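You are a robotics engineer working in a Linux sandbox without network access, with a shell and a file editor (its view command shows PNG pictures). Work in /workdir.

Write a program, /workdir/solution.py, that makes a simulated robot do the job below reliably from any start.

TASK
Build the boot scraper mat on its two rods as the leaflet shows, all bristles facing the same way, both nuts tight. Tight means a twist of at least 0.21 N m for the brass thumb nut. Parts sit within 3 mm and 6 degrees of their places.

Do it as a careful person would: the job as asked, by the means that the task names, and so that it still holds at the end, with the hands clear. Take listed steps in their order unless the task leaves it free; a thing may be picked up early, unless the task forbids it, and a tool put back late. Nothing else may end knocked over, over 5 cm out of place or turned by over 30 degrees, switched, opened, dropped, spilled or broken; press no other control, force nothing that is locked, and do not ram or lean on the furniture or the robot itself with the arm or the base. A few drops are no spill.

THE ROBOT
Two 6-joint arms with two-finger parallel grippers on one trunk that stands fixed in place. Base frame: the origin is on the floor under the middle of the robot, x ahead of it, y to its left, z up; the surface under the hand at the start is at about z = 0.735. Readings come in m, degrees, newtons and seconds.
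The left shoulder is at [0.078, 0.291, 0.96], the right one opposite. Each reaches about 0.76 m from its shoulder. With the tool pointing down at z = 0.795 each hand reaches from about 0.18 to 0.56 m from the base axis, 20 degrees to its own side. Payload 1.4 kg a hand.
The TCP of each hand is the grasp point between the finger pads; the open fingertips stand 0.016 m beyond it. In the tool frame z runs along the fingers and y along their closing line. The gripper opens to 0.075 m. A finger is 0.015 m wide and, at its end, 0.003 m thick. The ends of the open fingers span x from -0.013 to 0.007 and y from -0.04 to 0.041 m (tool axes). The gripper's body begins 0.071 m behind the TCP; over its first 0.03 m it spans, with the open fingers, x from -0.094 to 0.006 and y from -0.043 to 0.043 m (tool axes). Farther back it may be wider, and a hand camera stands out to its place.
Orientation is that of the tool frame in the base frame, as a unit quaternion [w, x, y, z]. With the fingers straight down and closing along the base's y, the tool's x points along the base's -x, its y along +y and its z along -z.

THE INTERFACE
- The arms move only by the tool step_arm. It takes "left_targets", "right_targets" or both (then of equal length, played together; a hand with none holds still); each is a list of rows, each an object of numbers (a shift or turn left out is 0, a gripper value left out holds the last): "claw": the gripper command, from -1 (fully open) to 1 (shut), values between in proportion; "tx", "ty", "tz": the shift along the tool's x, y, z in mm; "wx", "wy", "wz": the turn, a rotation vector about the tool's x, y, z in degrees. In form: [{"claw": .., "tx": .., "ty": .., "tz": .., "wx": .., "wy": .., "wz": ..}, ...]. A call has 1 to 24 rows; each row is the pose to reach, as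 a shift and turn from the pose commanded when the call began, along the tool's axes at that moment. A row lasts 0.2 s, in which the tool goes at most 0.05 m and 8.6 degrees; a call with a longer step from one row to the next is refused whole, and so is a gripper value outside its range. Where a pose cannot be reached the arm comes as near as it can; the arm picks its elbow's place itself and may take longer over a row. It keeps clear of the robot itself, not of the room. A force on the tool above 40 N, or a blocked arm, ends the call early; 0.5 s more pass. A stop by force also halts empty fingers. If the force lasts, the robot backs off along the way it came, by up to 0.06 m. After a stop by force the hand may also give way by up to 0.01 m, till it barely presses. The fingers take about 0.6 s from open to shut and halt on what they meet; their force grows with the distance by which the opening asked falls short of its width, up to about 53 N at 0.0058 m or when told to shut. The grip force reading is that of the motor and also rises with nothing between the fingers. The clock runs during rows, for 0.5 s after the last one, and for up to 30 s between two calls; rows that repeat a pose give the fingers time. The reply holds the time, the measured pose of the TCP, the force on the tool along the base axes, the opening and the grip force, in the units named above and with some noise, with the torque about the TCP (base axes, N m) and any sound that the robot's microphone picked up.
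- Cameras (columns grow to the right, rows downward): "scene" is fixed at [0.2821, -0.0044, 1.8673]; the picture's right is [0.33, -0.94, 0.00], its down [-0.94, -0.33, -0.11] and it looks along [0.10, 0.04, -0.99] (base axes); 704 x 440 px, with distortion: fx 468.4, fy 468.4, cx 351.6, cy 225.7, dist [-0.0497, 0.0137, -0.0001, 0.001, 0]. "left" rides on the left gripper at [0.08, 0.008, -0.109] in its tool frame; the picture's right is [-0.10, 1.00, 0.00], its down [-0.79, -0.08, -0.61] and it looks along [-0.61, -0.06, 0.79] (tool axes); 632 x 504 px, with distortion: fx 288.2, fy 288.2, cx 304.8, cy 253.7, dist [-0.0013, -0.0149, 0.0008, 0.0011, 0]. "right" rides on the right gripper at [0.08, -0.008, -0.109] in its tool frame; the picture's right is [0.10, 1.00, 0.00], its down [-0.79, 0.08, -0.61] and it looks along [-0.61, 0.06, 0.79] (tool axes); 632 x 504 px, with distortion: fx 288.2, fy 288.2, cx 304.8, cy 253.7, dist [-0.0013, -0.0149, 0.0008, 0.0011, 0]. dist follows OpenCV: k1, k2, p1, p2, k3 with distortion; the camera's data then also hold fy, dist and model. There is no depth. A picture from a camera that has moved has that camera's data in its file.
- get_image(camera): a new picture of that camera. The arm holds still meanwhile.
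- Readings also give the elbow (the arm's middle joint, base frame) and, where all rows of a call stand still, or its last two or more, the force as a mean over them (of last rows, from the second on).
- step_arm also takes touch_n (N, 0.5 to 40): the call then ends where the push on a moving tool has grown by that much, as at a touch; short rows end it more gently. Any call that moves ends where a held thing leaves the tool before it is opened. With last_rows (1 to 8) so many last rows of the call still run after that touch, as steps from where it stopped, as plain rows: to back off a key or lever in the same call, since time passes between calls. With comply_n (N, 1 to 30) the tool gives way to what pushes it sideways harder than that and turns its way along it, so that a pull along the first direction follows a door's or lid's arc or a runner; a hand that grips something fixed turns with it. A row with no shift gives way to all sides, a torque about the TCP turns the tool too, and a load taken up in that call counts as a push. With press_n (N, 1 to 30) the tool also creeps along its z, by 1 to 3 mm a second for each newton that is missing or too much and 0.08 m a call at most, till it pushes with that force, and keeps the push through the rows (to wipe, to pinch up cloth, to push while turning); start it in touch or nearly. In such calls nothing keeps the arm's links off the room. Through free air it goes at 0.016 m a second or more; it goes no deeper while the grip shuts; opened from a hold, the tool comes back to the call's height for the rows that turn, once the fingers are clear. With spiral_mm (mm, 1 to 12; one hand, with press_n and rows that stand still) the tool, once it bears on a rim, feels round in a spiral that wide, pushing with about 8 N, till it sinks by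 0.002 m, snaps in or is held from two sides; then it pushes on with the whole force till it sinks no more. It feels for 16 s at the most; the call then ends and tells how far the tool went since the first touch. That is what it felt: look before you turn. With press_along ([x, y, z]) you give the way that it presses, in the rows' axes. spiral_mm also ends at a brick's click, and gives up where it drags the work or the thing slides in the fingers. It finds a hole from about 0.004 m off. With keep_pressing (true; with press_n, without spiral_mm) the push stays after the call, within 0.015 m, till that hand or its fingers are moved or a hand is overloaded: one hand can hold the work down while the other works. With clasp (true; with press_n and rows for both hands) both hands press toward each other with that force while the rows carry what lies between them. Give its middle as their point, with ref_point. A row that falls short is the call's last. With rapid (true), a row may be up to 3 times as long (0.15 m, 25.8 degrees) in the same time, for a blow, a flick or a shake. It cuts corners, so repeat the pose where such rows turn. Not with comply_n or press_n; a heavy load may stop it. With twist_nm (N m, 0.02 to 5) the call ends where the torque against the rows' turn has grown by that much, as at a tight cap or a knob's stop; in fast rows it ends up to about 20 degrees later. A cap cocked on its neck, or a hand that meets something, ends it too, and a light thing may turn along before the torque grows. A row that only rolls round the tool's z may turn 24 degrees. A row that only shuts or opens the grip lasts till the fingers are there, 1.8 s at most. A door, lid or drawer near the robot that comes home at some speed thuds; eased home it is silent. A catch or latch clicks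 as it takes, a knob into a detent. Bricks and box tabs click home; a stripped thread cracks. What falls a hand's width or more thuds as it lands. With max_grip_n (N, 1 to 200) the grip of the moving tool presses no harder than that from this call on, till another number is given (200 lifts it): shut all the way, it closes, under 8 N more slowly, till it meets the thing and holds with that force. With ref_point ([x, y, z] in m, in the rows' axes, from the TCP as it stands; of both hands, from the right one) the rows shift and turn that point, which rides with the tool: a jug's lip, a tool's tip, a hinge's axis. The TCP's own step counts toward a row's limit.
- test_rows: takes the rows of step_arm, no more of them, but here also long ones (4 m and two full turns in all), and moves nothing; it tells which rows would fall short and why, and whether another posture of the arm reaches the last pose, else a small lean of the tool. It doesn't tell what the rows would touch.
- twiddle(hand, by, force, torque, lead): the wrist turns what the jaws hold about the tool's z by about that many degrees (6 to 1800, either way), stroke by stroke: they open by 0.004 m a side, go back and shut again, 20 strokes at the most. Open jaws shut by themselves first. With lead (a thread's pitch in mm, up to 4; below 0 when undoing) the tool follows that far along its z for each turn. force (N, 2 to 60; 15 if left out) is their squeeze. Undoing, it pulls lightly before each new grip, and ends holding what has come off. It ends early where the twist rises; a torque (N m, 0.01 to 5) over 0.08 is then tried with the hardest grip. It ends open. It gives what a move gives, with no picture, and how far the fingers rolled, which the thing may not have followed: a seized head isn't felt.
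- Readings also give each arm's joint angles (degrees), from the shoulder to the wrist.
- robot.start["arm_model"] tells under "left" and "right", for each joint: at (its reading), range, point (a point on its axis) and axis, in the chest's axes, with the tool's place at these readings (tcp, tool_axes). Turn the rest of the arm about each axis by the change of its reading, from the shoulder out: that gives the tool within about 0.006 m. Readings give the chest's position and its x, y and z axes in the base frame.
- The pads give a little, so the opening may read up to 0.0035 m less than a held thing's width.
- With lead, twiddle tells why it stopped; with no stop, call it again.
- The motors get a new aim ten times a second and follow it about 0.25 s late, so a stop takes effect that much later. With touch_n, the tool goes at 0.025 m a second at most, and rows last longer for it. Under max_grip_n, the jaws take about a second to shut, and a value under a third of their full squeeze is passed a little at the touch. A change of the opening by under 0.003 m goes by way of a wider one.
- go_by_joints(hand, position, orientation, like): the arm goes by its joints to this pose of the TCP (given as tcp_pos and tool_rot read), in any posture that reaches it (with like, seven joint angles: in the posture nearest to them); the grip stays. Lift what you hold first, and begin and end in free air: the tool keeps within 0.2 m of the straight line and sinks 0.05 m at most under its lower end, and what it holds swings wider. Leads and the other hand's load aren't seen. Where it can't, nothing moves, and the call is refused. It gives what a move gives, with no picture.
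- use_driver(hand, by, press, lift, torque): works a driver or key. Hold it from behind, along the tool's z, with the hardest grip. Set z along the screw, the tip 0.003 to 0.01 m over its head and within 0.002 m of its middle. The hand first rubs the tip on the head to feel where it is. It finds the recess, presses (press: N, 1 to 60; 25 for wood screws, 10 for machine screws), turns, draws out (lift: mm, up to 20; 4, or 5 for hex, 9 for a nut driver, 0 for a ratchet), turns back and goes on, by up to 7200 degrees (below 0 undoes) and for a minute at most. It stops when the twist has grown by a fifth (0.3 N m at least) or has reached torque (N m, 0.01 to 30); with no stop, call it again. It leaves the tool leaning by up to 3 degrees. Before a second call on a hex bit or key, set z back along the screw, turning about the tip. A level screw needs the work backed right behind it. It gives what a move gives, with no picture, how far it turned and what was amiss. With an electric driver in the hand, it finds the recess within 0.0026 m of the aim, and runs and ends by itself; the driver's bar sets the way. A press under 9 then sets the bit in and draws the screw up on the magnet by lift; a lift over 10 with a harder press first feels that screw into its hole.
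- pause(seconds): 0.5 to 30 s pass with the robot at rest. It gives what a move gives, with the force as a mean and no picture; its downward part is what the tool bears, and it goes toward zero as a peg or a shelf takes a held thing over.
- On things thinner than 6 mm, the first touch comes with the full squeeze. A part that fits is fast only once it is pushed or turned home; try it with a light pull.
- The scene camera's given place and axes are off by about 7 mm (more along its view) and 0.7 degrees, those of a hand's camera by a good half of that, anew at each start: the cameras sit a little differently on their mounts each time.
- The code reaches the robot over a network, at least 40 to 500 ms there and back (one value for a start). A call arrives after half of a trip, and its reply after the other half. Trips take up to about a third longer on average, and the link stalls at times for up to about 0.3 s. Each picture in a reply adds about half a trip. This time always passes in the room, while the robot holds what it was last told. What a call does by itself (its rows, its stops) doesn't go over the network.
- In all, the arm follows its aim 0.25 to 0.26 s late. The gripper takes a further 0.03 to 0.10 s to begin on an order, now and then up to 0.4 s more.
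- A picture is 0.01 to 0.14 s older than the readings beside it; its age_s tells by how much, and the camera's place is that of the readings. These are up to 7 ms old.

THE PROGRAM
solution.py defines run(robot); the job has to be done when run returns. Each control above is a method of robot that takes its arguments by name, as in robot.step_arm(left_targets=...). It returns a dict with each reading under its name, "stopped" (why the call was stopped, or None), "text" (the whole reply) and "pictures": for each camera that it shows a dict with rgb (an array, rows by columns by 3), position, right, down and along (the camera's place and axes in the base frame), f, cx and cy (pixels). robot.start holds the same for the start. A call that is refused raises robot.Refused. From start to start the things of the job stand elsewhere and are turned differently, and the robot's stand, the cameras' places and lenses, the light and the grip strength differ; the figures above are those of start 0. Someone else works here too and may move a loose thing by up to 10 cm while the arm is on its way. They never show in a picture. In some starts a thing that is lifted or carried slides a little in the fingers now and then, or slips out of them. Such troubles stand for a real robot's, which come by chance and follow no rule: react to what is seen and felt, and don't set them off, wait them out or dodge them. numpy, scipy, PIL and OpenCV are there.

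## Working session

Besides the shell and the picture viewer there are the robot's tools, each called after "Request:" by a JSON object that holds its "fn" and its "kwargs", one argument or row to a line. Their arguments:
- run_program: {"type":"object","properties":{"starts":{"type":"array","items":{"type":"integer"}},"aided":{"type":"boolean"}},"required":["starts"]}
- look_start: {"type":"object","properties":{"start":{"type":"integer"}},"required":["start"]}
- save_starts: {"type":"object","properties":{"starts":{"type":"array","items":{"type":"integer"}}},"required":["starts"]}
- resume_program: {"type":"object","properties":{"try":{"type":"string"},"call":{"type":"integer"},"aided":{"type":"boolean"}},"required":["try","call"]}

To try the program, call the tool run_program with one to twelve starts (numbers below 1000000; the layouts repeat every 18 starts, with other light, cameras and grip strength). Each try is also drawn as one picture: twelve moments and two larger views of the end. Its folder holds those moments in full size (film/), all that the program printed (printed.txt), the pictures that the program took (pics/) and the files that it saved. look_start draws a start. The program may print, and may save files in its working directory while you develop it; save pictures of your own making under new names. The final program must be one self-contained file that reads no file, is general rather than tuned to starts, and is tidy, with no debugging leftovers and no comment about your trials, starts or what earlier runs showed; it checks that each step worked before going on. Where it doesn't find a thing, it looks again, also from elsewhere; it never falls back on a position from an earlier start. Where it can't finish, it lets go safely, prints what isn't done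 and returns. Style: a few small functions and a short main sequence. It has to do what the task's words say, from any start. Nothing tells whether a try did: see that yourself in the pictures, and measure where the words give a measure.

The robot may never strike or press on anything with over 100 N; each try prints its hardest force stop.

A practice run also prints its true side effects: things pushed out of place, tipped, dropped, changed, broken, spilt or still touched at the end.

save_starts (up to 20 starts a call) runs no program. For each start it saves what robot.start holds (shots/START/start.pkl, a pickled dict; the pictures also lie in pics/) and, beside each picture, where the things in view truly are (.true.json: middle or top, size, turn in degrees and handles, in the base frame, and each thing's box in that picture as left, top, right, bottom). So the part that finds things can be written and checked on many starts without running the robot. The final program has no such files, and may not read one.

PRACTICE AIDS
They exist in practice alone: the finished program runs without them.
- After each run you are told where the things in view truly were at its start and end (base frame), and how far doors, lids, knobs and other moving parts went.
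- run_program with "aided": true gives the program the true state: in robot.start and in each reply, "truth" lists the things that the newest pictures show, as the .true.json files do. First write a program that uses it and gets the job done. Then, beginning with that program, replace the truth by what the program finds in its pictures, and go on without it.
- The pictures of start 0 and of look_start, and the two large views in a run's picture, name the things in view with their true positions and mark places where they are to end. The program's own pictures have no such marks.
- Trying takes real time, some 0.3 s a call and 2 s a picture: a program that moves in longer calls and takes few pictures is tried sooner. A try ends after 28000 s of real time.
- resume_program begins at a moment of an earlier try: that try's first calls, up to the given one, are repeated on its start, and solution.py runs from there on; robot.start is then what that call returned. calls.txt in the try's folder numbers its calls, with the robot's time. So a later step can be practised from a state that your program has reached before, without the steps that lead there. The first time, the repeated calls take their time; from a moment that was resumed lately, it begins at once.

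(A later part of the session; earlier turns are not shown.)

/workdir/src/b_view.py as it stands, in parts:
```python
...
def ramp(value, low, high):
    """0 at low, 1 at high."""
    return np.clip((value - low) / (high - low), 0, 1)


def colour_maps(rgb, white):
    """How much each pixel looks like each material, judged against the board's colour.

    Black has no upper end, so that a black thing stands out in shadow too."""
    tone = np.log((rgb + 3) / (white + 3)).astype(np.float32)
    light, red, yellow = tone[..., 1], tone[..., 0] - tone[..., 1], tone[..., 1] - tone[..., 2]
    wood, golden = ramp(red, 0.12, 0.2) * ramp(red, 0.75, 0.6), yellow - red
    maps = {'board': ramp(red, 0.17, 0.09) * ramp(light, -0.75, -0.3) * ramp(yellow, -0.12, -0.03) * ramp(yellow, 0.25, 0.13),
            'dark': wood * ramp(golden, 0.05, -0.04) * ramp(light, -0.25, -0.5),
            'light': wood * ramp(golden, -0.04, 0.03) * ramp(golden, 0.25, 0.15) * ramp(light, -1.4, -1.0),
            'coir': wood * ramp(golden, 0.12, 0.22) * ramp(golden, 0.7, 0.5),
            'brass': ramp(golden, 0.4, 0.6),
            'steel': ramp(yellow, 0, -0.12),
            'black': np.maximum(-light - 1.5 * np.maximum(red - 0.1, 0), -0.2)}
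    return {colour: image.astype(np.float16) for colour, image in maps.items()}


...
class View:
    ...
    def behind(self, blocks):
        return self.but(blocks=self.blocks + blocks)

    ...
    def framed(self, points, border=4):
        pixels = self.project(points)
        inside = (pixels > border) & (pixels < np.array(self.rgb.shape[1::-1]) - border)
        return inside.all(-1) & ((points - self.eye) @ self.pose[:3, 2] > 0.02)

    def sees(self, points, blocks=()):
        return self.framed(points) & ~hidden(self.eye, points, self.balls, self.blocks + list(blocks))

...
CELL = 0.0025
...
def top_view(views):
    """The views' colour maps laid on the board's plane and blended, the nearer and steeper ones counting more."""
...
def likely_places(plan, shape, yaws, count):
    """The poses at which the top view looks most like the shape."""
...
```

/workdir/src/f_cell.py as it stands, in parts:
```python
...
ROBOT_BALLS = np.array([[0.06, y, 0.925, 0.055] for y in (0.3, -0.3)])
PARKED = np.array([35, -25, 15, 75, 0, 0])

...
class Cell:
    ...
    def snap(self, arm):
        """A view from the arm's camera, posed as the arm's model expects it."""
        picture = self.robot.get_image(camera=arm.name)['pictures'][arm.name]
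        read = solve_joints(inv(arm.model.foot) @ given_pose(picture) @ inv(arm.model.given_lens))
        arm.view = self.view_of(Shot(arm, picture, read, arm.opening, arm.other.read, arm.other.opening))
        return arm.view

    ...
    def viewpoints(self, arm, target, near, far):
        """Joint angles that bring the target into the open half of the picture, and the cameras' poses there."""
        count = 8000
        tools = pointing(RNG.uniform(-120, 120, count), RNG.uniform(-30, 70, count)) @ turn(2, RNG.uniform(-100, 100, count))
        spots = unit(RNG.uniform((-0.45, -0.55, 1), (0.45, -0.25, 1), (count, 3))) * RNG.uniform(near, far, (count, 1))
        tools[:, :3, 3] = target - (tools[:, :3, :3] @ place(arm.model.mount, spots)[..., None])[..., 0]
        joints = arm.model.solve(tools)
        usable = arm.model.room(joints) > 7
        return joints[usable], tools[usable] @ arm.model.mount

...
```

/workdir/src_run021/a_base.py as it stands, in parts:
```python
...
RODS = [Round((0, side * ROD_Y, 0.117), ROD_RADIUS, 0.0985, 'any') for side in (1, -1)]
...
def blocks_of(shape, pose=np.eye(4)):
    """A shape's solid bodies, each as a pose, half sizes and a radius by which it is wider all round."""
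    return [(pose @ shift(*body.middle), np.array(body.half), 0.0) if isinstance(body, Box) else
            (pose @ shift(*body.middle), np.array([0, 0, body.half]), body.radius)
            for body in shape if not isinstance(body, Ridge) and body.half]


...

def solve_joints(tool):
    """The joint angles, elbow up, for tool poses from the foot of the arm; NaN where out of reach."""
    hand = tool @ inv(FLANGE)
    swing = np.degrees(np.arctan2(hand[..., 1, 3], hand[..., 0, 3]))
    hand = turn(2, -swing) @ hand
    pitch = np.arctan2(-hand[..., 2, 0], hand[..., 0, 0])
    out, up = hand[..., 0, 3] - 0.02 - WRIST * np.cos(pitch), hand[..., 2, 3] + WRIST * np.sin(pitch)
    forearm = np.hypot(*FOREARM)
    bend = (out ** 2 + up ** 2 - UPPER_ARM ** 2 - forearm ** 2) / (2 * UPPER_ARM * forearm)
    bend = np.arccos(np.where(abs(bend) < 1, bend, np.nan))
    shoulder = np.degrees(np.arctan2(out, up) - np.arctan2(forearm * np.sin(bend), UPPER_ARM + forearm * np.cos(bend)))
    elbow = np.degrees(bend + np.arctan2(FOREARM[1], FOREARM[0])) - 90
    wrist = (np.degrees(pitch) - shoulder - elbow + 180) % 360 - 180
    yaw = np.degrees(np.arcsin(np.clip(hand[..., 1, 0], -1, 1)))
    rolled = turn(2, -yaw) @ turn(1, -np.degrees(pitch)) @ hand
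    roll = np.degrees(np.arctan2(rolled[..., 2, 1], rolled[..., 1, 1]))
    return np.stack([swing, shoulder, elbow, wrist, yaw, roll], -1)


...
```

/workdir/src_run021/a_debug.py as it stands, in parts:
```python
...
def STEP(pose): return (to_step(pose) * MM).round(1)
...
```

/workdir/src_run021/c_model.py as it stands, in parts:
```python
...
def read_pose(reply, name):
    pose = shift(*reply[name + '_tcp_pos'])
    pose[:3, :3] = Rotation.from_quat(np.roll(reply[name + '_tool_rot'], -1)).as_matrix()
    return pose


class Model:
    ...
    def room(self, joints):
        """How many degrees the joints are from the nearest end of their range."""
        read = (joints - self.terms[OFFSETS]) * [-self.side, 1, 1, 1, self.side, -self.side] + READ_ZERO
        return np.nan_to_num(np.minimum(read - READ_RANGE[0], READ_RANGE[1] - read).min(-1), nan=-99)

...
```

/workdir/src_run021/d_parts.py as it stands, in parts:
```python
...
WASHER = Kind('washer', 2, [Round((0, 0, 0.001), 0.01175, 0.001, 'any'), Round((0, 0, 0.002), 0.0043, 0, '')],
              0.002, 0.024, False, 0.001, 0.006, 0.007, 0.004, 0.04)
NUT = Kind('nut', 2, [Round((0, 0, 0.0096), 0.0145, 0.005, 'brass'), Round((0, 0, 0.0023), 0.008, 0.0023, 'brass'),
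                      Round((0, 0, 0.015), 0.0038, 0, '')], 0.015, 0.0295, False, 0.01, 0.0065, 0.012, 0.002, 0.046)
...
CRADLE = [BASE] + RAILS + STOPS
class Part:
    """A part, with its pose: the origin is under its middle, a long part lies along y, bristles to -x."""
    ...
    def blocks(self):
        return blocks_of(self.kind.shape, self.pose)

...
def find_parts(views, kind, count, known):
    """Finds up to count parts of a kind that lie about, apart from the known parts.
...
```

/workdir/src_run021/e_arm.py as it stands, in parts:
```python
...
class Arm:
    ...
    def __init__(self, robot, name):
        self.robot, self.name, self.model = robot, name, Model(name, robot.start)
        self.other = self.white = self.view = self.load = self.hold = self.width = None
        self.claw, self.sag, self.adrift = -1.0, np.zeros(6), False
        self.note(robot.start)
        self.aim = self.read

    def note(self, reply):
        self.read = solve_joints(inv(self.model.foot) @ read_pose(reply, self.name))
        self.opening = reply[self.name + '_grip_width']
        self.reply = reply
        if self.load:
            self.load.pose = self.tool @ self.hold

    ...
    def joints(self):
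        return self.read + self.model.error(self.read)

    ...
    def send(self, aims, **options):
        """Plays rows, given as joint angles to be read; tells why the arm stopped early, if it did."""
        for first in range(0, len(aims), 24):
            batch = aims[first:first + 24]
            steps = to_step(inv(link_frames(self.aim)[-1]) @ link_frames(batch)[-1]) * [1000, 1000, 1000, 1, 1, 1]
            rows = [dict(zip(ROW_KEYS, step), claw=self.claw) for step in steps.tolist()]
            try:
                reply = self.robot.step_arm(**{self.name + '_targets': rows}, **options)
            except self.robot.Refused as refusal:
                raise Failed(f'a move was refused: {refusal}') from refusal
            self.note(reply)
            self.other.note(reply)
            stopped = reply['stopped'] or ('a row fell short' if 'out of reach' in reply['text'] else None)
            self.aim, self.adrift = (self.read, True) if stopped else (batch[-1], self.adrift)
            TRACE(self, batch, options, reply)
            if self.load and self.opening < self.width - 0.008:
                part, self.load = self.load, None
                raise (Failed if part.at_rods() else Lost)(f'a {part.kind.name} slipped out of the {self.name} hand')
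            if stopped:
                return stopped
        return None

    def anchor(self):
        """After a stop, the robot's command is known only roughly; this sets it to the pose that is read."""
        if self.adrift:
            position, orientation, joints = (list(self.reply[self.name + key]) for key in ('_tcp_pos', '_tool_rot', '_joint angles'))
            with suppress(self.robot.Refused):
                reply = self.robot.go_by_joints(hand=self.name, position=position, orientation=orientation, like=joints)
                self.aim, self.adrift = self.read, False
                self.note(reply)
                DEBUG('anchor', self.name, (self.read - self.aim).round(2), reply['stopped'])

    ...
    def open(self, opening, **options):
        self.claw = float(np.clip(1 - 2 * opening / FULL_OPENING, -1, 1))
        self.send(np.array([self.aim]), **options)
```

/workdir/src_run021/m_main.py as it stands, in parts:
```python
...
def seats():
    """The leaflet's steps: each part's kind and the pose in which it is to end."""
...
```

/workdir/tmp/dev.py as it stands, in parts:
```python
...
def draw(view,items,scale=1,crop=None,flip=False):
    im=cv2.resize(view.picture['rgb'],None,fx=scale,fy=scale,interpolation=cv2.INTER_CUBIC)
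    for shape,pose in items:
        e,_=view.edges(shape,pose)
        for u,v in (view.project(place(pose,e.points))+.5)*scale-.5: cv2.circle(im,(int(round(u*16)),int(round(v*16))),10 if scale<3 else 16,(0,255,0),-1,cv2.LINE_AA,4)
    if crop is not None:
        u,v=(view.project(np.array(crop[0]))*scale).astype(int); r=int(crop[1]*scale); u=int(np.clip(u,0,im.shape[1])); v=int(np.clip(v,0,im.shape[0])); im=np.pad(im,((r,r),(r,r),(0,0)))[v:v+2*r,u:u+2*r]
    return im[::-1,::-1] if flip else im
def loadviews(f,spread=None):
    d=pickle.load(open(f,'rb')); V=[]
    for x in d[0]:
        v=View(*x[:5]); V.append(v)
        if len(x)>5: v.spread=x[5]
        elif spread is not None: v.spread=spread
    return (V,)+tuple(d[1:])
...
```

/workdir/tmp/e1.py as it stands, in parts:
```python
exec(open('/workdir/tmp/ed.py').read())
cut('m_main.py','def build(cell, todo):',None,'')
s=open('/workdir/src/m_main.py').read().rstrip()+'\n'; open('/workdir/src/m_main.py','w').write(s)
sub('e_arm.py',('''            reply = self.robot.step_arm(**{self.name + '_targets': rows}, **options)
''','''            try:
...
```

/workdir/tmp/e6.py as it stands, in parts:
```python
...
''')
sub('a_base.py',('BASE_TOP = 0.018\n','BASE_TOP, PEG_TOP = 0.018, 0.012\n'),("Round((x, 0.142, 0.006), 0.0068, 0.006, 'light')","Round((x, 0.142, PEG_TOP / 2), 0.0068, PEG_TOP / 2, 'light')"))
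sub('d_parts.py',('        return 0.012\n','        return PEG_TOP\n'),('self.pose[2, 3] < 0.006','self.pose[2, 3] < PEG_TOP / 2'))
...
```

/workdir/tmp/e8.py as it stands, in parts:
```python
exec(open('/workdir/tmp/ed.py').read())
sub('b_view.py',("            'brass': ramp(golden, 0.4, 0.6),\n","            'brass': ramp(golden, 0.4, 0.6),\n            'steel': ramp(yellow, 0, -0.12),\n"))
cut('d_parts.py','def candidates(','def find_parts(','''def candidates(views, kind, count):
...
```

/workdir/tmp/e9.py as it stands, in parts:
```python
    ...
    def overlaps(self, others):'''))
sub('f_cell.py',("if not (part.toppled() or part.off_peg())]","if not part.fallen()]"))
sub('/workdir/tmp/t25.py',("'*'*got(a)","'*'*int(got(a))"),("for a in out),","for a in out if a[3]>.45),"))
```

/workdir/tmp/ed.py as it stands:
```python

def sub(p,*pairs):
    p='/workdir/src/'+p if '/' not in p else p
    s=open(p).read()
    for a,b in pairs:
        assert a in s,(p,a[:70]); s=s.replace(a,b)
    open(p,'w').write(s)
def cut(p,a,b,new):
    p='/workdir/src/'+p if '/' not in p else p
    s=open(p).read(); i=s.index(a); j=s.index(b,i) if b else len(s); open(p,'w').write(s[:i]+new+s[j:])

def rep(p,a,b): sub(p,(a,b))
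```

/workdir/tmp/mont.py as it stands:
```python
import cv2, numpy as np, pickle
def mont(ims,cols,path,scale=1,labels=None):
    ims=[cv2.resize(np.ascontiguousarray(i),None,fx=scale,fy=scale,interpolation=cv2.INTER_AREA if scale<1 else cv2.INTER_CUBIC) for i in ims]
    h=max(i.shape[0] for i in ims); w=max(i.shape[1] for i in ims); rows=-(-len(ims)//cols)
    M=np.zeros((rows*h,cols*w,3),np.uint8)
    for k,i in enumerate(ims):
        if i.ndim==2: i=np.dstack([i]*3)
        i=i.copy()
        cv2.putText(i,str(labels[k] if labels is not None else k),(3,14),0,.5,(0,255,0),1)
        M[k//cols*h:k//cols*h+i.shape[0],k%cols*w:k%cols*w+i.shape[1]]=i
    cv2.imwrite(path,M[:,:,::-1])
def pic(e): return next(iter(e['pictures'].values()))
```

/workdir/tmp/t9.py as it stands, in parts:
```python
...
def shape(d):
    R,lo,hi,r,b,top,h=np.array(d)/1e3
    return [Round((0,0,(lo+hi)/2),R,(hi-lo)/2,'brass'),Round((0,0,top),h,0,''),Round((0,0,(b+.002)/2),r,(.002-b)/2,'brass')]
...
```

```bash
cd /workdir && awk -F'[][ ]' '$2>=690 && $2<=760' runs/021_start62/debug.txt | grep -v show | cut -c1-170 | sed -E 's/ F \[.*w / w /' | head -120
```

```text
[690 1256s c240]    send r 1 {'max_grip_n': 200} err [0.5 0.2 1. ] w 0.0403 
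[691 1258s c240]    send r 5  err [ 4.8  1.9 -7.4] w 0.0403 
[691 1258s c243] watch right 120 115 1.88 [-0.03 -0.08  0.13] [ 25.  46. -38.  78.   6. -86.]
[692 1258s c243] anchor right [ 0.05  0.13  0.06  0.08 -0.11  0.03] None
[693 1265s c243]    send r 17  err [ 0.8 -1.8  3.6] w 0.0403 
[694 1265s c244] fix right 0.62 0.57 [300.] [ 0.8  2.3  0.9  0.3 -0.1  0.1] sd [0.1 0.2 0.2 0.  0.  0. ]
[694 1265s c244] seated spacer 0.33 0.75 0.71 [59.] [ 0.4 -0.3  0.3  0.3 -0.3 -0. ]
[695 1267s c244]    send l 1  err [2.9 1.4 1.8] w 0.0406 
[695 1267s c244] CHECKPOINT 695 before bristle bar [0.    0.162]
[695 1267s c244] pick left bristle bar 7.2 [ -63.1  432.8   -3.4   -4.2   -6.5 -114. ] tool z [ 0.24 -0.22 -0.95] 0.064
[696 1268s c244]    send l 1  err [3.  1.4 1.8] w 0.0646 
[697 1272s c244]    send l 15  err [4.  6.1 9.7] w 0.0646 
[698 1274s c244]    send l 7  err [ 5.4  6.5 10.7] w 0.0646 
[698 1274s c244]    settle [3.8 3.  5.2] [ 0.17  0.1  -1.37  0.59  0.19  0.23]
[699 1275s c244]    send l 1  err [3.6 5.9 5.4] w 0.0646 
[699 1275s c244]    settle [3.8 2.5 6.3] [ 0.15  0.06 -1.55  0.83  0.1   0.09]
[700 1276s c244]    send l 3  err [3.9 6.3 4.6] w 0.0646 
[700 1276s c244]    settle [3.4 2.6 4. ] [ 0.17  0.07 -1.03  0.31  0.09  0.11]
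[701 1277s c244]    send l 1  err [4.1 6.3 4.7] w 0.0646 
[701 1277s c244]    settle [3.3 2.4 3.9] [ 0.15  0.02 -0.92  0.24  0.1   0.1 ]
[702 1278s c244]    send l 1  err [4.1 6.4 7.2] w 0.0646 
[702 1278s c244]    settle [2.4 2.1 4.2] [ 0.13  0.19 -1.33  0.81  0.14  0.01]
[703 1279s c244]    send l 1  err [4.5 6.3 5.5] w 0.0646 
[703 1279s c244]    settle [3.4 2.1 4.5] [ 0.08  0.3  -1.61  0.87  0.19  0.18]
[704 1280s c244]    send l 3  err [4.9 5.7 5. ] w 0.0646 
[704 1280s c244]    settle [3.4 1.1 3.6] [ 0.06  0.26 -1.31  0.56 -0.05  0.01]
[705 1281s c244]    send l 1  err [4.9 4.4 4.5] w 0.0646 
[705 1281s c244]    settle [2.8 2.1 2.5] [-0.02  0.15 -0.9   0.24  0.6  -0.02]
[706 1281s c244] lying bristle bar 0.42 0.83 0.8 [59.8] [ 0.1  0.4 -0.3 -0.1  0.1 -0.3]
[707 1283s c244]    send l 4  err [ 7.3  6.9 11.5] w 0.0646 
[707 1283s c244]    settle [2.3 1.8 2.8] [ 0.11  0.39 -1.42  0.93  0.09  0.18]
[708 1284s c244]    send l 1  err [4.6 6.2 4.8] w 0.0646 
[708 1284s c244]    settle [1.9 1.1 2.7] [ 0.08  0.28 -1.19  0.82 -0.    0.03]
[709 1284s c244]    send l 1  err [5.2 5.  4.2] w 0.0646 
[709 1284s c244]    settle [2.1 1.1 1.7] [ 0.08  0.3  -0.98  0.5  -0.06  0.13]
[710 1285s c244]    send l 1  err [2.8 4.8 0.2] w 0.0646 
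[710 1285s c244]    settle [0.7 1.4 2.6] [ 0.06  0.14  0.31 -0.41  0.31  0.05]
[711 1286s c244]    send l 1  err [1.7 6.2 0.3] w 0.0646 
[711 1286s c244]    settle [0.9 1.6 2.1] [ 0.14  0.2  -0.89  0.71  0.04  0.  ]
[712 1287s c244]    send l 1  err [5.7 5.1 4.3] w 0.0646 
[712 1287s c244]    settle [2.5 0.3 1.7] [-0.01  0.36 -1.09  0.54 -0.06  0.17]
[713 1288s c244]    send l 1  err [5.2 4.1 3. ] w 0.0646 
[713 1288s c244]    settle [1.1 2.5 0.1] [ 0.1   0.24 -0.52  0.1   0.49 -0.15]
[714 1289s c244]    send l 1  err [3.2 5.3 0.2] w 0.0646 
[714 1289s c244]    settle [0.2 0.3 2.5] [ 0.01  0.29  0.02 -0.16 -0.21  0.45]
[714 1289s c244] at grasp [1.1 0.  3.3 0.2 0.  0.4] dz -3.5
[715 1291s c244]    send l 1 {'max_grip_n': 12} err [2.8 5.3 0.5] w 0.0453 
[715 1291s c244] closed bristle bar 0.0453 16.6
[716 1292s c244]    send l 1 {'max_grip_n': 200} err [2.8 5.4 0.4] w 0.0449 
[716 1292s c244] closed bristle bar 0.0449 58.2
[717 1295s c244]    send l 9  err [ 1.8  3.6 -9.4] w 0.0449 
[717 1295s c244] meeting left [  -5.    56.1   17.  -118.8  119.5   15.4] 0 [-8.6 -2.8 11.  61.5 80.2 80.2] 14 [-128.9  254.8  103.4  -12.     9.6   -7.8]
[718 1300s c244]    send r 24  err [1.1 0.6 0.5] w 0.0403 
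[719 1301s c244]    send r 1  err [0.8 0.2 0.5] w 0.0403 
[720 1306s c245]    send l 19  err [ 3.8  5.6 -6.1] w 0.0449 
[721 1306s c245]    send r 1  err [0.8 0.3 0.4] w 0.0553 
[722 1313s c245]    send r 24  err [ 0.4 -1.2  5.9] w 0.0553 
[723 1316s c245]    send r 13  err [-2.3  1.2  4.8] w 0.0553 
[723 1316s c245]    settle [0.4 0.1 3.2] [-0.06 -0.43  0.14  0.03  0.14  0.11]
[724 1316s c246] fix left 0.86 0.76 [28.] [-3.8 -1.9 -0.7 -0.1  0.4 -0.3] sd [0.8 0.3 0.8 0.1 0.1 0.1]
[724 1316s c246] rods 0.0 [0.] [0. 0. 0. 0. 0. 0.]
[725 1316s c246] fix right 0.67 0.48 [236.] [-0.7 -0.6 -0.8  0.1  0.  -0.1] sd [0.4 0.5 0.2 0.1 0.1 0.1]
[725 1316s c246] rods 0.81 [25.] [-0.   0.1  0.1 -0.  -0.   0. ]
[725 1316s c247] held bristle bar 0.36 [0.87 0.86] 0.79 [51. 41.] [-0.7 -1.1  1.6 -0.   1.2 -0.5] sd [0.6 0.8 0.4 0.1 0.7 0.2] tilt [11.9  9.8]
[726 1320s c247]    send r 10  err [-1.3 -0.3  7.4] w 0.0553 
[726 1320s c247] at side [-0.4  4.2 -0.6 -0.2  0.3  0.1]
[727 1321s c247]    send r 1 {'max_grip_n': 200} err [-1.6  0.   4.7] w 0.0217 
[727 1321s c247] closed bristle bar 0.0217 60.0
[728 1322s c247]    send l 1 {'max_grip_n': 200} err [ 2.8  5.1 -5.2] w 0.0714 
[729 1324s c247]    send l 7  err [3.6 5.1 3.3] w 0.0714 
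[730 1329s c247]    send r 16  err [-0.7  1.5 -9.9] w 0.0214 
[730 1329s c247]    settle [ 2.7  0.1 20.2] [ 0.01  0.32  0.47  1.98  0.26 -0.67]
[731 1330s c247]    send r 3  err [ -1.5   0.6 -23.7] w 0.0214 
[731 1330s c247]    settle [ 0.7  0.6 12.4] [ 0.08  0.42  0.13  1.18 -0.41 -0.07]
[732 1331s c247]    send r 1  err [ -1.2   0.2 -24.5] w 0.0214 
[732 1331s c247]    settle [0.6 0.3 9.5] [-0.07  0.34  0.16  0.85  0.21  0.04]
[733 1332s c247]    send r 1  err [ -0.6  -1.  -26.4] w 0.0214 
[733 1332s c247]    settle [0.9 0.3 9.7] [ 0.14  0.31  0.14  0.81 -0.47 -0.23]
[734 1333s c247]    send r 1  err [ -0.9   0.2 -27.8] w 0.0214 
[734 1333s c247]    settle [0.3 0.4 8.2] [-0.1   0.33  0.11  0.57  0.23 -0.18]
[735 1334s c247]    send r 1  err [ -0.5  -0.5 -27.9] w 0.0214 
[735 1334s c247]    settle [0.6 0.5 5.3] [0.03 0.33 0.09 0.19 0.09 0.04]
[736 1334s c250] watch left 120 142 2.16 [-0.16  0.05  0.16] [-24.  27. -24.  32. -15. -67.]
[737 1341s c250]    send l 20  err [-0.4 -0.   7.7] w 0.0714 
[738 1341s c251] fix right 0.75 0.65 [131.] [ 0.7 -0.9  0.1  0.1  0.  -0.3] sd [0.3 0.2 0.2 0.1 0.1 0.1]
[738 1341s c251] rods 0.4 [9.] [ 0.1 -0.1 -0.   0.   0.  -0. ]
[739 1341s c251] fix left 0.6 0.63 [150.] [ 0.   2.1 -0.8  0.   0.2  0.3] sd [0.4 0.3 0.6 0.1 0.1 0.1]
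[739 1341s c251] rods 0.42 [35.] [-0.1  0.1 -0.1 -0.  -0.   0. ]
[739 1341s c251] held bristle bar 0.28 [0.56 0.89] 0.78 [26. 85.] [ 3.2  7.5  1.4 -0.7 -0.3 -0.1] sd [0.5 0.4 0.3 0.2 0.4 0.2] tilt [0.1 0.9]
[739 1341s c252] offset 8.8 [ 2.9  8.2 15.6 -0.9  0.1  0.1]
[740 1344s c252]    send r 3  err [  0.4   1.2 -10.1] w 0.0214 
[740 1344s c252]    settle [0.6 0.2 0.9] [ 0.06 -0.47  0.07  0.87 -0.2  -0.16]
[741 1344s c252] fix right 0.82 0.68 [117.] [-0.1 -1.2 -0.6  0.1  0.1 -0.3] sd [0.4 0.4 0.3 0.1 0.1 0.1]
[741 1344s c252] rods 0.0 [0.] [0. 0. 0. 0. 0. 0.]
[742 1344s c252] fix left 0.6 0.63 [139.] [-0.   2.1 -0.7  0.   0.2  0.3] sd [0.4 0.3 0.6 0.1 0.1 0.1]
[742 1344s c252] rods 0.5 [21.] [-0.1  0.1 -0.  -0.  -0.   0. ]
[742 1344s c253] held bristle bar 0.31 [0.46 0.83] 0.69 [26. 88.] [-0.   0.8  0.3  0.1 -0.4 -0. ] sd [0.5 0.3 0.4 0.2 0.5 0.2] tilt [-0.   0.3]
[742 1344s c253] offset 0.9 [-0.4  0.6  0.4 -0.3 -0.  -0.1]
[743 1347s c253]    send r 4  err [-0.1  0.8 -5. ] w 0.0214 
[743 1347s c253] entered [-0.2  0.7 -8.9 -0.   0.3  0.1]
[744 1349s c253]    send r 6  err [-0.2  1.8 -6.5] w 0.0214 
[745 1349s c253] fix right 0.7 0.49 [106.] [-0.1 -1.  -0.6  0.   0.1 -0.1] sd [0.4 0.4 0.2 0.1 0.1 0.1]
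[745 1349s c253] rods 0.0 [0.] [0. 0. 0. 0. 0. 0.]
[746 1349s c255] fix left 0.6 0.55 [93.] [ 0.2  2.2 -1.5  0.1  0.2  0.3] sd [0.8 0.8 1.6 0.2 0.1 0.1]
[746 1349s c255] rods 0.0 [0.] [0. 0. 0. 0. 0. 0.]
[746 1349s c255] held bristle bar 0.32 [0.51 0.87] 0.73 [25. 90.] [-0.3 -0.3  0.1 -0.   0.2  0.1] sd [0.5 0.4 0.4 0.2 0.5 0.2] tilt [ 0. -0.]
[746 1349s c256] dipped [ -0.2  -0.8 -14.4   0.    0.   -0. ]
[747 1353s c256]    send r 1  err [-0.8  1.7 -7.1] w 0.0295 
[747 1353s c256] lowered 0.036 [-0.8 -0.9 39.   0.1  0.  -0.1]
[748 1354s c256]    send r 1 {'max_grip_n': 200} err [-0.8  1.7 -7.2] w 0.0295 
[749 1356s c256]    send r 7  err [ 0.9 -0.3 -6.9] w 0.0294 
[749 1356s c259] watch right 120 142 2.24 [-0.01 -0.13  0.16] [  25.   22.    2.   20.   18. -102.]
[750 1365s c259]    send r 24  err [-0.6  0.1 -9.2] w 0.0294 
[751 1369s c259]    send r 17  err [-1.6 -0.3 -4.3] w 0.0294 
[752 1369s c259] fix right 0.73 0.63 [83.] [ 0.7 -2.5 -0.7  0.   0.1 -0.3] sd [0.2 0.3 0.4 0.1 0.1 0.1]
[752 1369s c259] seated bristle bar 0.44 0.82 0.8 [74.] [ 0.1 -0.5 -0.6  0.2  0.1  0.1]
[753 1370s c259]    send l 1  err [0.4 0.9 6. ] w 0.0714 
[753 1370s c259] CHECKPOINT 753 before slat [0.    0.184]
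[753 1370s c260] pick right slat 7.7 [ -34.9 -209.4    0.3    1.    -0.9   90.1] tool z [ 0.5   0.02 -0.87] 0.05399999999999999
[754 1372s c260]    send r 1  err [-1.5  0.  -3.8] w 0.0544 
```

```bash
cd /workdir && cat > tmp/e.py <<'EOF'
exec(open('tmp/ed.py').read())
sub('a_base.py',('''def solve_joints(tool):
    """The joint angles, elbow up, for tool poses from the foot of the arm; NaN where out of reach."""''','''def solve_joints(tool, reached=False):
    """The joint angles, elbow up, for tool poses from the foot of the arm; NaN where out of reach, unless known to be reached."""'''),
('np.where(abs(bend) < 1, bend, np.nan)','np.where((abs(bend) < 1) | reached, np.clip(bend, -1, 1), np.nan)'))
sub('e_arm.py',('self.claw, self.sag, self.adrift = -1.0, np.zeros(6), False','self.claw, self.sag, self.adrift = -1.0, np.zeros(6), 0'),
('read_pose(reply, self.name))','read_pose(reply, self.name), reached=True)'),
('(self.read, True) if stopped else (batch[-1], self.adrift)','(self.read, np.inf) if stopped else (batch[-1], self.adrift + 1)'),
('''"""After a stop, the robot's command is known only roughly; this sets it to the pose that is read."""
        if self.adrift:''','''"""The robot's command strays from the aim, call by call and at a stop; now and then this sets both to the pose that is read."""
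        if self.adrift > (100 if self.load else 20):'''),
('self.aim, self.adrift = self.read, False','self.aim, self.adrift = self.read, 0'))
sub('f_cell.py',('inv(arm.model.given_lens))','inv(arm.model.given_lens), reached=True)'),
('usable = arm.model.room(joints) > 7','usable = (arm.model.room(joints) > 7) & (joints[:, 2] > STRETCHED)'),
('PARKED = np','STRETCHED = -48\nPARKED = np'))
EOF
python3 tmp/e.py; cat > tmp/t55.py <<'EOF'
from dev import *
ims=[]
for n in (1014,1040,1093):
    (V,)=loadviews(f'runs/021_start62/w{n}_stock.pkl')
    p=np.array([-.054,.069,0.002])
    for v in V:
        if v.framed(p[None])[0]:
            im=draw(v,[],4,(p,25),flip=True); ims.append(im)
            print(n,len(ims)-1,v.sees(p[None]),(v.eye-p).round(2))
mont(ims,8,'/workdir/tmp/a.png')
EOF
OMP_NUM_THREADS=1 python3 tmp/t55.py; grep -E "^\[10(14|40) .* washer " runs/021_start62/debug.txt | cut -c1-130
```

```text
1014 0 [ True] [-0.06  0.02  0.4 ]
1014 1 [ True] [-0.11  0.11  0.36]
1014 2 [ True] [0.   0.12 0.36]
1014 3 [ True] [-0.12 -0.04  0.44]
1014 4 [ True] [-0.04 -0.17  0.43]
1014 5 [ True] [-0.03 -0.18  0.32]
1014 6 [ True] [ 0.   -0.35  0.41]
1014 7 [ True] [ 0.01 -0.15  0.43]
1014 8 [False] [ 0.01 -0.35  0.35]
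1014 9 [ True] [-0.05 -0.6   0.32]
1040 10 [ True] [-0.17 -0.06  0.38]
1040 11 [ True] [-0.09  0.06  0.31]
1040 12 [ True] [-0.07 -0.03  0.36]
1040 13 [ True] [-0.02 -0.06  0.39]
1040 14 [ True] [-0.03 -0.15  0.36]
1040 15 [ True] [-0.14 -0.19  0.4 ]
1040 16 [ True] [-0.06 -0.22  0.42]
1040 17 [ True] [-0.07 -0.08  0.37]
1093 18 [ True] [-0.08  0.07  0.42]
1093 19 [ True] [-0.12  0.11  0.3 ]
1093 20 [ True] [-0.02  0.11  0.37]
1093 21 [False] [-0.04  0.23  0.31]
1093 22 [False] [0.03 0.44 0.37]
1093 23 [ True] [-0.06 -0.01  0.39]
1093 24 [ True] [-0.17 -0.2   0.3 ]
1093 25 [ True] [-0.09 -0.03  0.37]
[1014 1797s c345] washer 0.21 0.69 0.4 0.38 [48. 48. 48. 48.] [-150.3  146.7   12.2    0.    -0.    -0. ]
[1014 1797s c346] washer 0.2 0.6 0.42 0.39 [48. 48. 48. 48.] [-90.3 141.9  12.1  -0.    0.    0. ]
[1014 1797s c346] washer 0.01 0.33 0.06 0.1 [48.  0.  0.  0.] [-204.3 -516.6  -11.8   -0.     0.     0. ]
[1014 1797s c347] washer 0.07 0.44 0.22 0.21 [48. 48. 48. 48.] [-195.   404.   -12.1   -0.    -0.    -0. ]
[1014 1797s c347] washer 0.01 0.21 0.1 0.07 [48.  0.  0.  0.] [   2.7 -607.5  -12.    -0.    -0.    -0. ]
[1014 1797s c348] washer 0.0 0.03 0.0 0.03 [48. 17.  0.  0.] [ -95. -525.  -12.    0.    0.    0.]
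[1014 1797s c348] washer 0.0 0.03 0.0 0.04 [48.  0.  0.  0.] [ -35. -575.  -12.    0.    0.    0.]
[1014 1797s c348] washer 0.12 0.63 0.29 0.25 [48. 48. 48.  0.] [-213.3 -368.     0.3    0.    -0.     0. ]
[1014 1797s c349] washer 0.05 0.34 0.22 0.14 [48. 48. 48.  0.] [-199.1 -330.1    0.1   -0.    -0.     0. ]
[1014 1797s c350] washer 0.12 0.52 0.32 0.25 [48. 48. 48.  0.] [-213.5 -276.4    0.2    0.    -0.     0. ]
[1014 1797s c350] washer 0.01 0.24 0.07 0.05 [48. 10.  0.  0.] [-202.3 -444.3  -11.9    0.     0.     0. ]
[1014 1797s c350] washer 0.0 0.26 0.02 0.06 [48.  0.  0.  0.] [-201.8 -486.3  -11.9   -0.     0.    -0. ]
[1014 1797s c351] washer 0.0 0.04 0.0 0.03 [48. 28.  0.  0.] [-142.5 -505.   -12.     0.     0.     0. ]
[1014 1797s c351] washer 0.07 0.38 0.26 0.22 [48. 40.  0. 16.] [-203.7 -397.5  -12.    -0.    -0.    -0. ]
[1014 1797s c352] washer 0.03 0.36 0.16 0.14 [48. 48. 48. 48.] [132.7  83.7 -12.2  -0.    0.   -0. ]
[1014 1797s c352] FAILED no washer is seen
[1040 1854s c362] washer 0.15 0.64 0.35 0.3 [48. 48. 48. 48.] [-154.8  143.1   12.     0.    -0.     0. ]
[1040 1854s c363] washer 0.22 0.6 0.45 0.42 [48. 48. 48. 48.] [-91.1 142.8  12.1   0.   -0.   -0. ]
[1040 1854s c364] washer 0.05 0.41 0.19 0.15 [48. 48. 48.  0.] [-197.2  405.5  -12.2   -0.    -0.     0. ]
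[1040 1854s c364] washer 0.04 0.27 0.17 0.19 [21. 18.  0.  0.] [143.2  90.4 -12.1  -0.    0.    0. ]
[1040 1854s c365] washer 0.02 0.26 0.12 0.09 [48. 11.  0.  0.] [239.7 607.6 -12.   -0.    0.   -0. ]
[1040 1854s c365] washer 0.01 0.24 0.08 0.07 [48. 48.  0.  0.] [221.7 694.6 -11.9   0.    0.    0. ]
[1040 1854s c366] washer 0.14 0.47 0.34 0.34 [48. 48.  0.  0.] [187.6 483.6 -12.1   0.   -0.    0. ]
[1040 1854s c366] washer 0.03 0.37 0.13 0.14 [48. 48.  0.  0.] [-202.6 -602.8  -11.8   -0.     0.    -0. ]
[1040 1854s c367] washer 0.01 0.16 0.07 0.04 [48. 48. 30.  0.] [-203.8  493.8  -12.     0.    -0.     0. ]
[1040 1854s c367] washer 0.01 0.15 0.1 0.06 [48. 31.  0.  0.] [ -24.6 -603.7  -11.8   -0.    -0.     0. ]
[1040 1854s c368] washer 0.01 0.18 0.1 0.06 [48.  0.  0.  0.] [ -75.9 -604.1  -11.8   -0.    -0.     0. ]
[1040 1854s c368] washer 0.11 0.43 0.32 0.27 [48. 48.  0.  0.] [182.3 558.  -12.2  -0.    0.   -0. ]
[1040 1854s c369] washer 0.0 0.11 0.04 0.06 [48.  0.  0.  0.] [-202.4  665.1  -12.     0.     0.    -0. ]
[1040 1854s c369] washer 0.07 0.32 0.25 0.22 [48. 48. 48. 48.] [-200.8 -164.1   -0.1    0.    -0.     0. ]
[1040 1854s c370] washer 0.11 0.56 0.28 0.24 [48. 48. 48. 48.] [-212.9 -280.2    0.1    0.    -0.     0. ]
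[1040 1854s c370] FAILED no washer is seen
```

View /workdir/tmp/a.png

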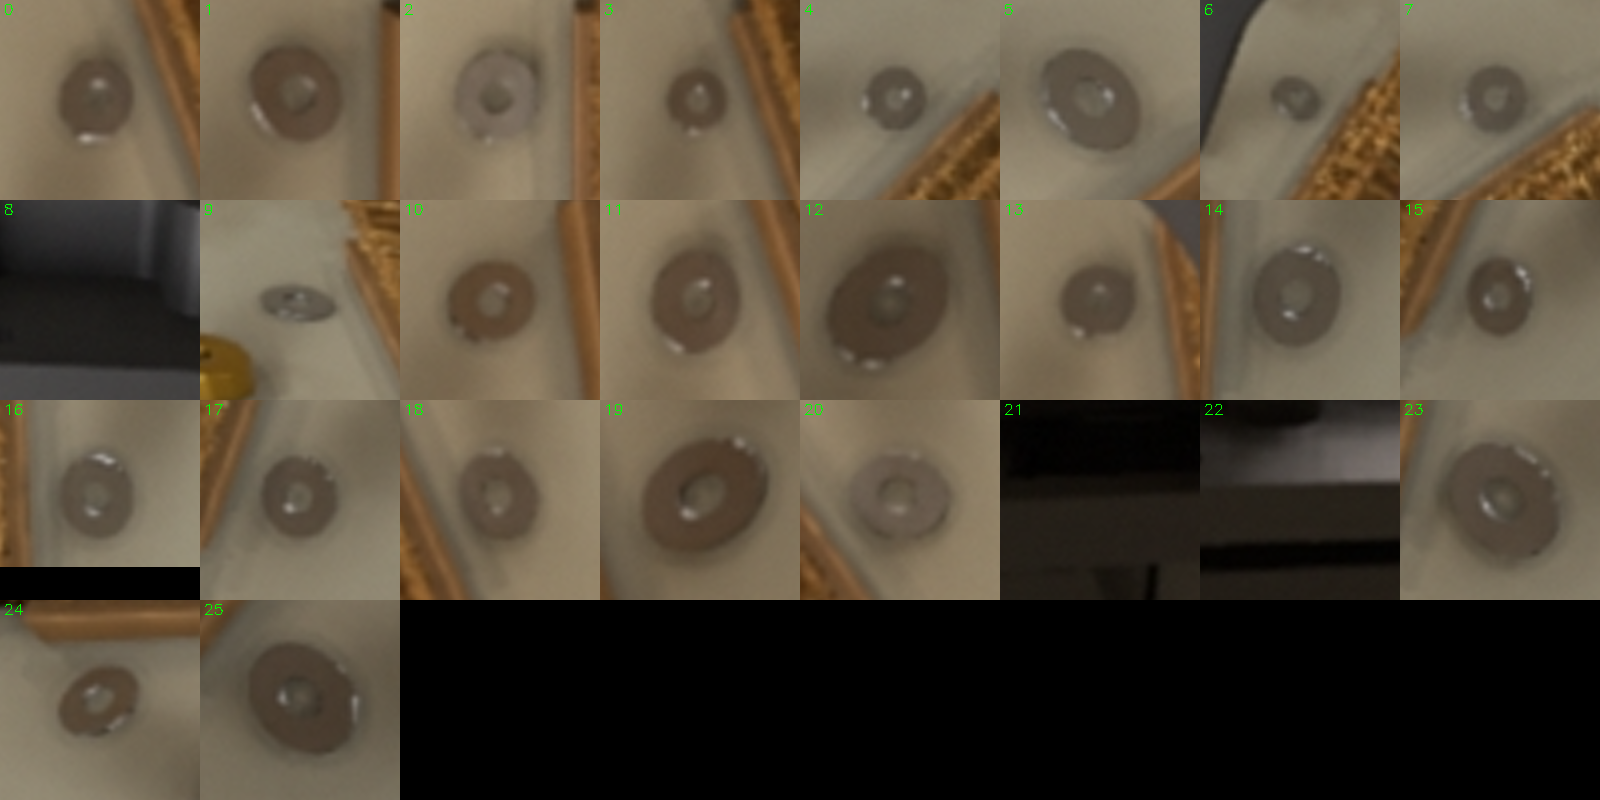

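```bash
cd /workdir && cat > tmp/e.py <<'EOF'
exec(open('tmp/ed.py').read())
sub('b_view.py',("'steel': ramp(yellow, 0, -0.12),","'steel': np.maximum(ramp(yellow, 0, -0.12), ramp(light, -0.1, -0.5)),"))
EOF
python3 tmp/e.py; cat > tmp/t56.py <<'EOF'
from dev import *
import dev
out=[]
dev.DEBUG=lambda *a: out.append(a)
stack=[Part(k,s) for k,s in list(seats())[:13]]
for f in sys.argv[1:]:
    (V,)=loadviews(f); out.clear(); t=time.time()
    known=list(stack)
    B=lambda:[v.behind(blocks_of(CRADLE+RODS)+[b for p in known for b in p.blocks()]) for v in V]
    known+=find_parts(B(),NUT,2,known); out.clear()
    P=find_parts(B(),WASHER,2,known)
    print(f[5:-4],len(known),[STEP(p.pose)[:3] for p in P],' '.join('%d:%.0f/%.0f/%.0f(%.0f,%.0f)'%(k,100*a[3],100*a[4],100*a[2],*a[6][:2]) for k,a in enumerate(out) if a[3]>.42),'%.0fs'%(time.time()-t),flush=True)
EOF
OMP_NUM_THREADS=1 python3 tmp/t56.py runs/021_start62/w{1014,1040,1067}_stock.pkl & OMP_NUM_THREADS=1 python3 tmp/t56.py runs/021_start62/w{1093,1121,1148}_stock.pkl; wait; grep -E "dipped|offset|FAILED" runs/021_start57/debug.txt | awk -F'[][ ]' '$2>=420 && $2<=640' | cut -c1-100 | head -60
```

```text
021_start62/w1014_stock 15 [] 13:61/61/86(-3,142) 18s
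021_start62/w1093_stock 15 [array([-54.6,  69. ,  -0.1])] 3:56/55/78(10,140) 7:60/51/86(-4,141) 10:47/47/62(-184,-696) 12:76/73/82(-55,69) 18s
021_start62/w1040_stock 15 [array([-54.3,  68.7,  -0. ])] 1:45/42/60(-91,143) 6:60/49/92(-4,143) 9:80/73/88(-54,69) 11s
021_start62/w1121_stock 15 [] 4:44/41/85(-6,140) 5:53/46/82(-7,-133) 14s
021_start62/w1067_stock 15 [] 0:45/39/51(-157,142) 1:46/43/61(-91,142) 12s
021_start62/w1148_stock 15 [] 1:45/45/61(-90,140) 4:48/49/44(-106,-684) 7:58/52/87(-3,142) 9:49/42/74(-20,99) 14s
[428 791s c156] offset 2.7 [ 0.2  2.7 20.5  0.9 -1.2  0. ]
[431 794s c158] offset 0.8 [-0.7 -0.4  0.3 -0.7 -0.8 -0. ]
[435 798s c159] dipped [ -0.3   0.6 -19.5  -0.8   0.4   0. ]
[461 861s c165] FAILED the other hand did not get hold of the bristle bar
[483 907s c172] offset 3.6 [-1.4  0.5 18.2 -0.8  0.6  1.3]
[493 916s c172] offset 1.6 [ 1.  -1.2  0.3 -0.2 -0.3 -0. ]
[496 918s c173] offset 1.5 [ 0.7 -1.2 -0.5 -0.3 -0.1 -0.1]
[506 926s c174] offset 0.3 [-0.1 -0.1 -1.8 -0.   0.2  0.1]
[511 932s c175] dipped [ 0.6  0.3 -2.6  2.1 -1.9 -0.3]
[514 935s c176] offset 2.0 [-1.3  0.1 -3.9 -0.3  0.9  0.4]
[523 942s c177] offset 0.2 [ 0.1 -0.  -0.2 -0.  -0.1 -0. ]
[528 948s c178] dipped [ 0.7  0.3 -3.2  2.5 -2.8 -0.3]
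[532 951s c179] offset 0.2 [-0.1 -0.1 -5.1 -0.5  0.7  0. ]
[542 959s c180] offset 0.5 [ 0.1 -0.3  0.5  0.1 -0.1 -0.2]
[548 966s c181] dipped [ 1.4  0.8 -2.4  1.6 -2.3 -0.4]
[551 969s c182] offset 1.5 [-0.   1.3 -3.  -0.   0.5  0.4]
[554 971s c183] offset 0.2 [ 0.1  0.2  1.3  0.1 -0.4 -0. ]
[559 977s c184] dipped [-0.5 -0.6 -2.4  1.9 -2.3 -0.2]
[560 979s c184] FAILED the bristle bar does not go onto its rod
[569 989s c188] offset 1.4 [ 1.   0.2 14.2 -0.3  0.9  0.2]
[573 993s c188] offset 1.2 [-0.2 -1.  -0.1  0.1 -0.1  0.3]
[578 996s c189] offset 0.9 [ 0.8 -0.1  0.4 -0.1 -0.2 -0.1]
[583 1002s c190] dipped [ 0.5  0.2 -3.1  2.7 -3.  -0.3]
[586 1005s c191] offset 0.7 [ 0.4  0.2 -5.5 -0.1  0.3 -0.2]
[596 1012s c192] offset 0.7 [ 0.   0.6 -1.1  0.1  0.2  0.2]
[601 1018s c193] dipped [-0.4  0.7 -2.6  2.1 -2.4  0. ]
[604 1021s c194] offset 1.4 [-0.2  1.1 -2.5  0.6 -0.1  0.4]
[614 1029s c195] offset 0.4 [-0.2  0.  -1.7 -0.4  0.4  0.1]
[619 1035s c196] dipped [-0.2 -0.2 -1.8  1.8 -2.2 -0.4]
[622 1037s c197] offset 1.3 [-0.   1.2  0.5  0.4 -0.4  0.3]
[625 1040s c198] offset 0.6 [-0.   0.4  1.3  0.1 -0.4  0.3]
[631 1047s c199] dipped [-0.  -0.6 -2.   1.9 -2.  -0.3]
[632 1049s c199] FAILED the bristle bar does not go onto its rod
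```

```bash
cd /workdir && cat > tmp/t57.py <<'EOF'
from dev import *
stack=[Part(k,s) for k,s in list(seats())[:13]]
ims=[]
for f in sys.argv[1:]:
    (V,)=loadviews(f)
    V=[v.behind(blocks_of(CRADLE+RODS)+[b for p in stack for b in p.blocks()]) for v in V]
    plan=top_view(V)
    im=np.dstack([(np.clip(plan['steel'],0,1)*255).astype(np.uint8)]*3); im=cv2.resize(im,None,fx=2.8,fy=2.8)
    for k,g in enumerate(likely_places(plan,[WASHER.shape[0]._replace(colour='steel')],[0],30)):
        u,v=int((g[1,3]+.7)/CELL*2.8),int((g[0,3]+.22)/CELL*2.8); cv2.putText(im,str(k),(u,v),0,.5,(255,0,0),2)
    ims.append(im[::-1,::-1] if 0 else im)
mont(ims,1,'/workdir/tmp/a.png')
EOF
OMP_NUM_THREADS=1 python3 tmp/t57.py runs/021_start62/w{1014,1067,1121}_stock.pkl
```

```text
(no output)
```

View /workdir/tmp/a.png

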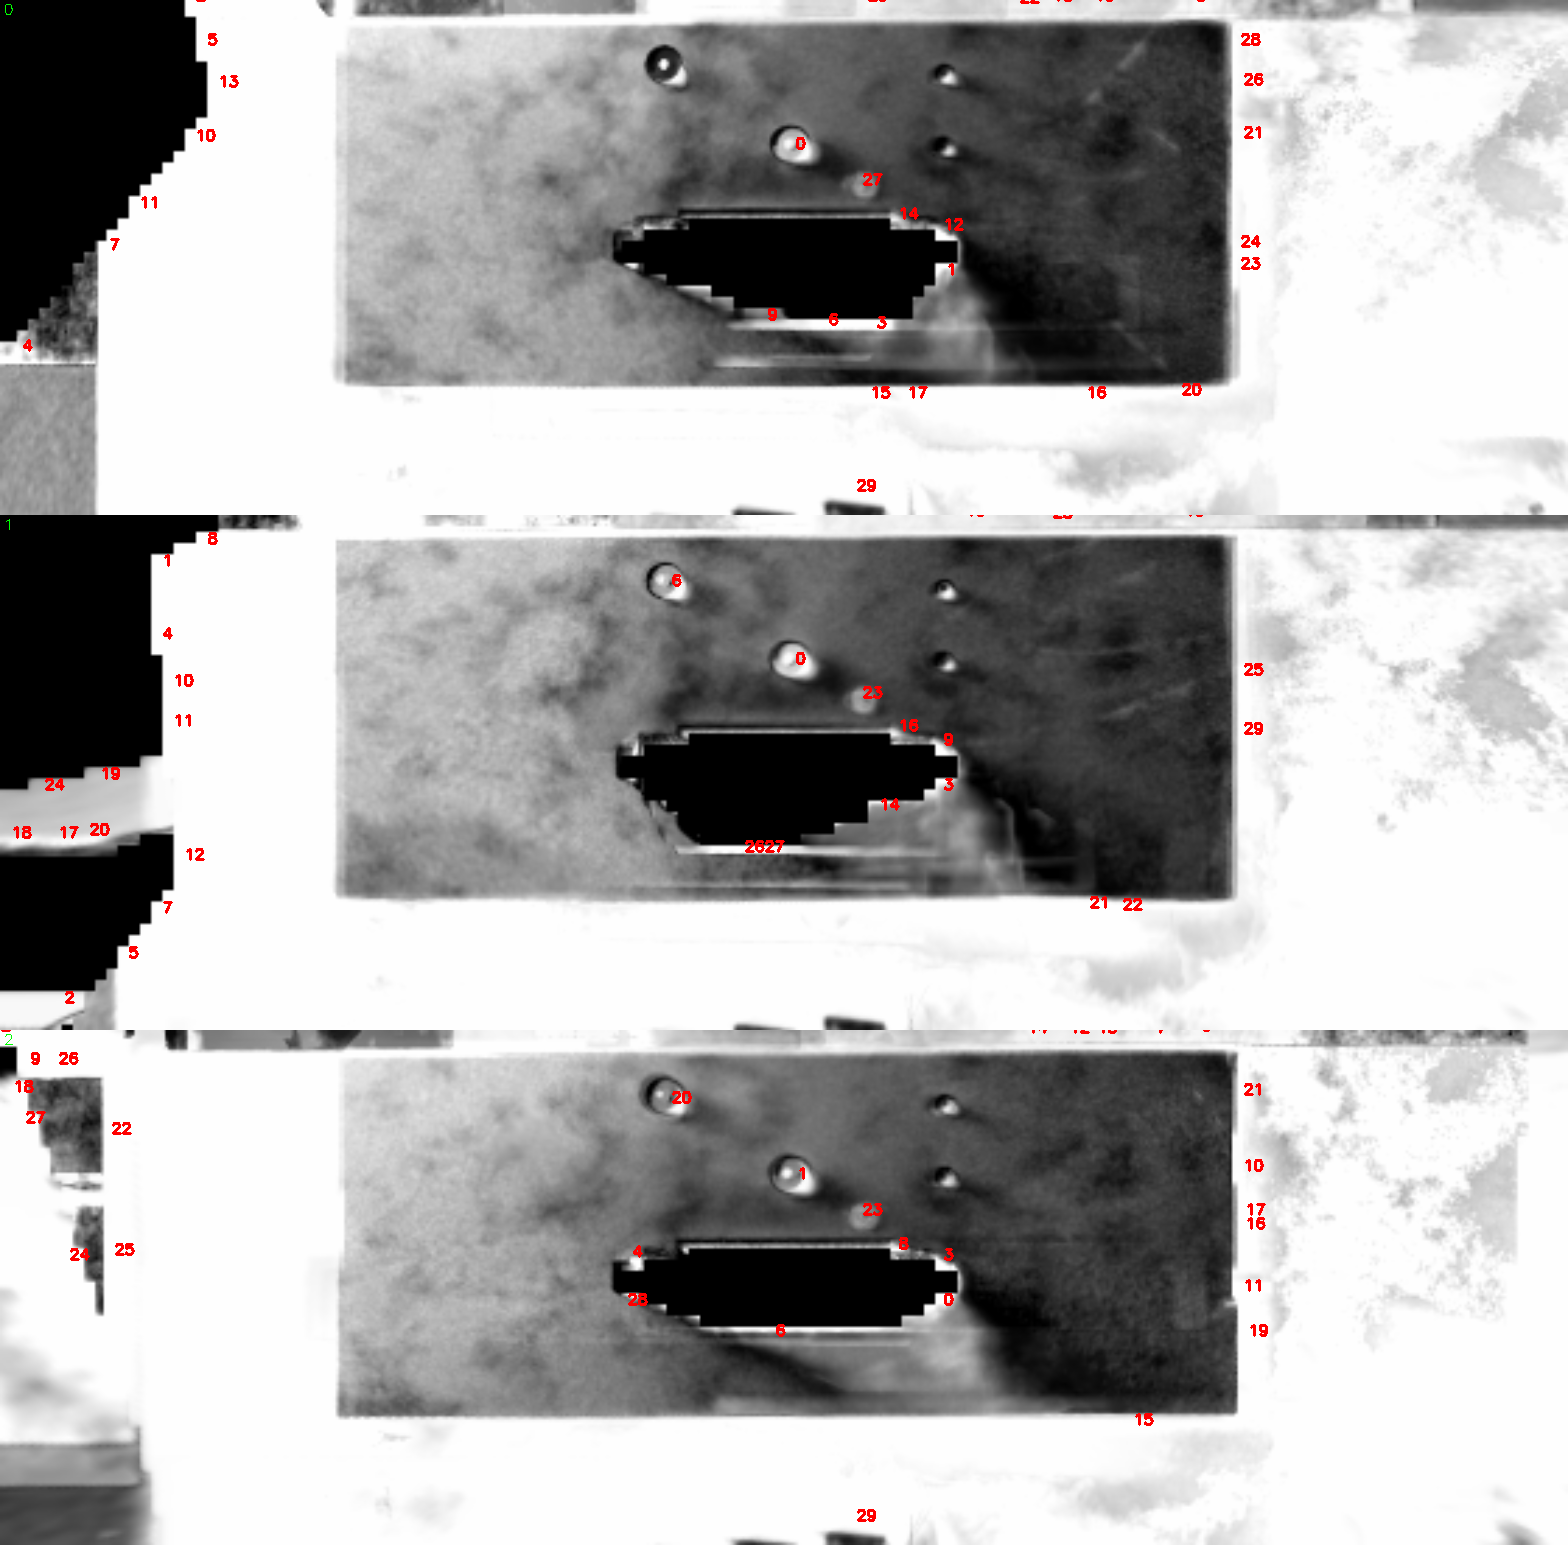

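```bash
cd /workdir && cat > tmp/e.py <<'EOF'
exec(open('tmp/ed.py').read())
sub('b_view.py',("'steel': np.maximum(ramp(yellow, 0, -0.12), ramp(light, -0.1, -0.5)),","'steel': ramp(norm(np.log((rgb + 3) / (cv2.medianBlur(np.uint8(rgb), 41) + 3.0)), axis=2), 0.05, 0.35),"),
('''    Black has no upper end, so that a black thing stands out in shadow too."""''','''    Black has no upper end, so that a black thing stands out in shadow too. Steel mirrors any colour, so it is
    whatever differs from its surroundings."""'''))
EOF
python3 tmp/e.py; OMP_NUM_THREADS=1 python3 tmp/t57.py runs/021_start62/w{1014,1067,1121}_stock.pkl
```

```text
(no output)
```

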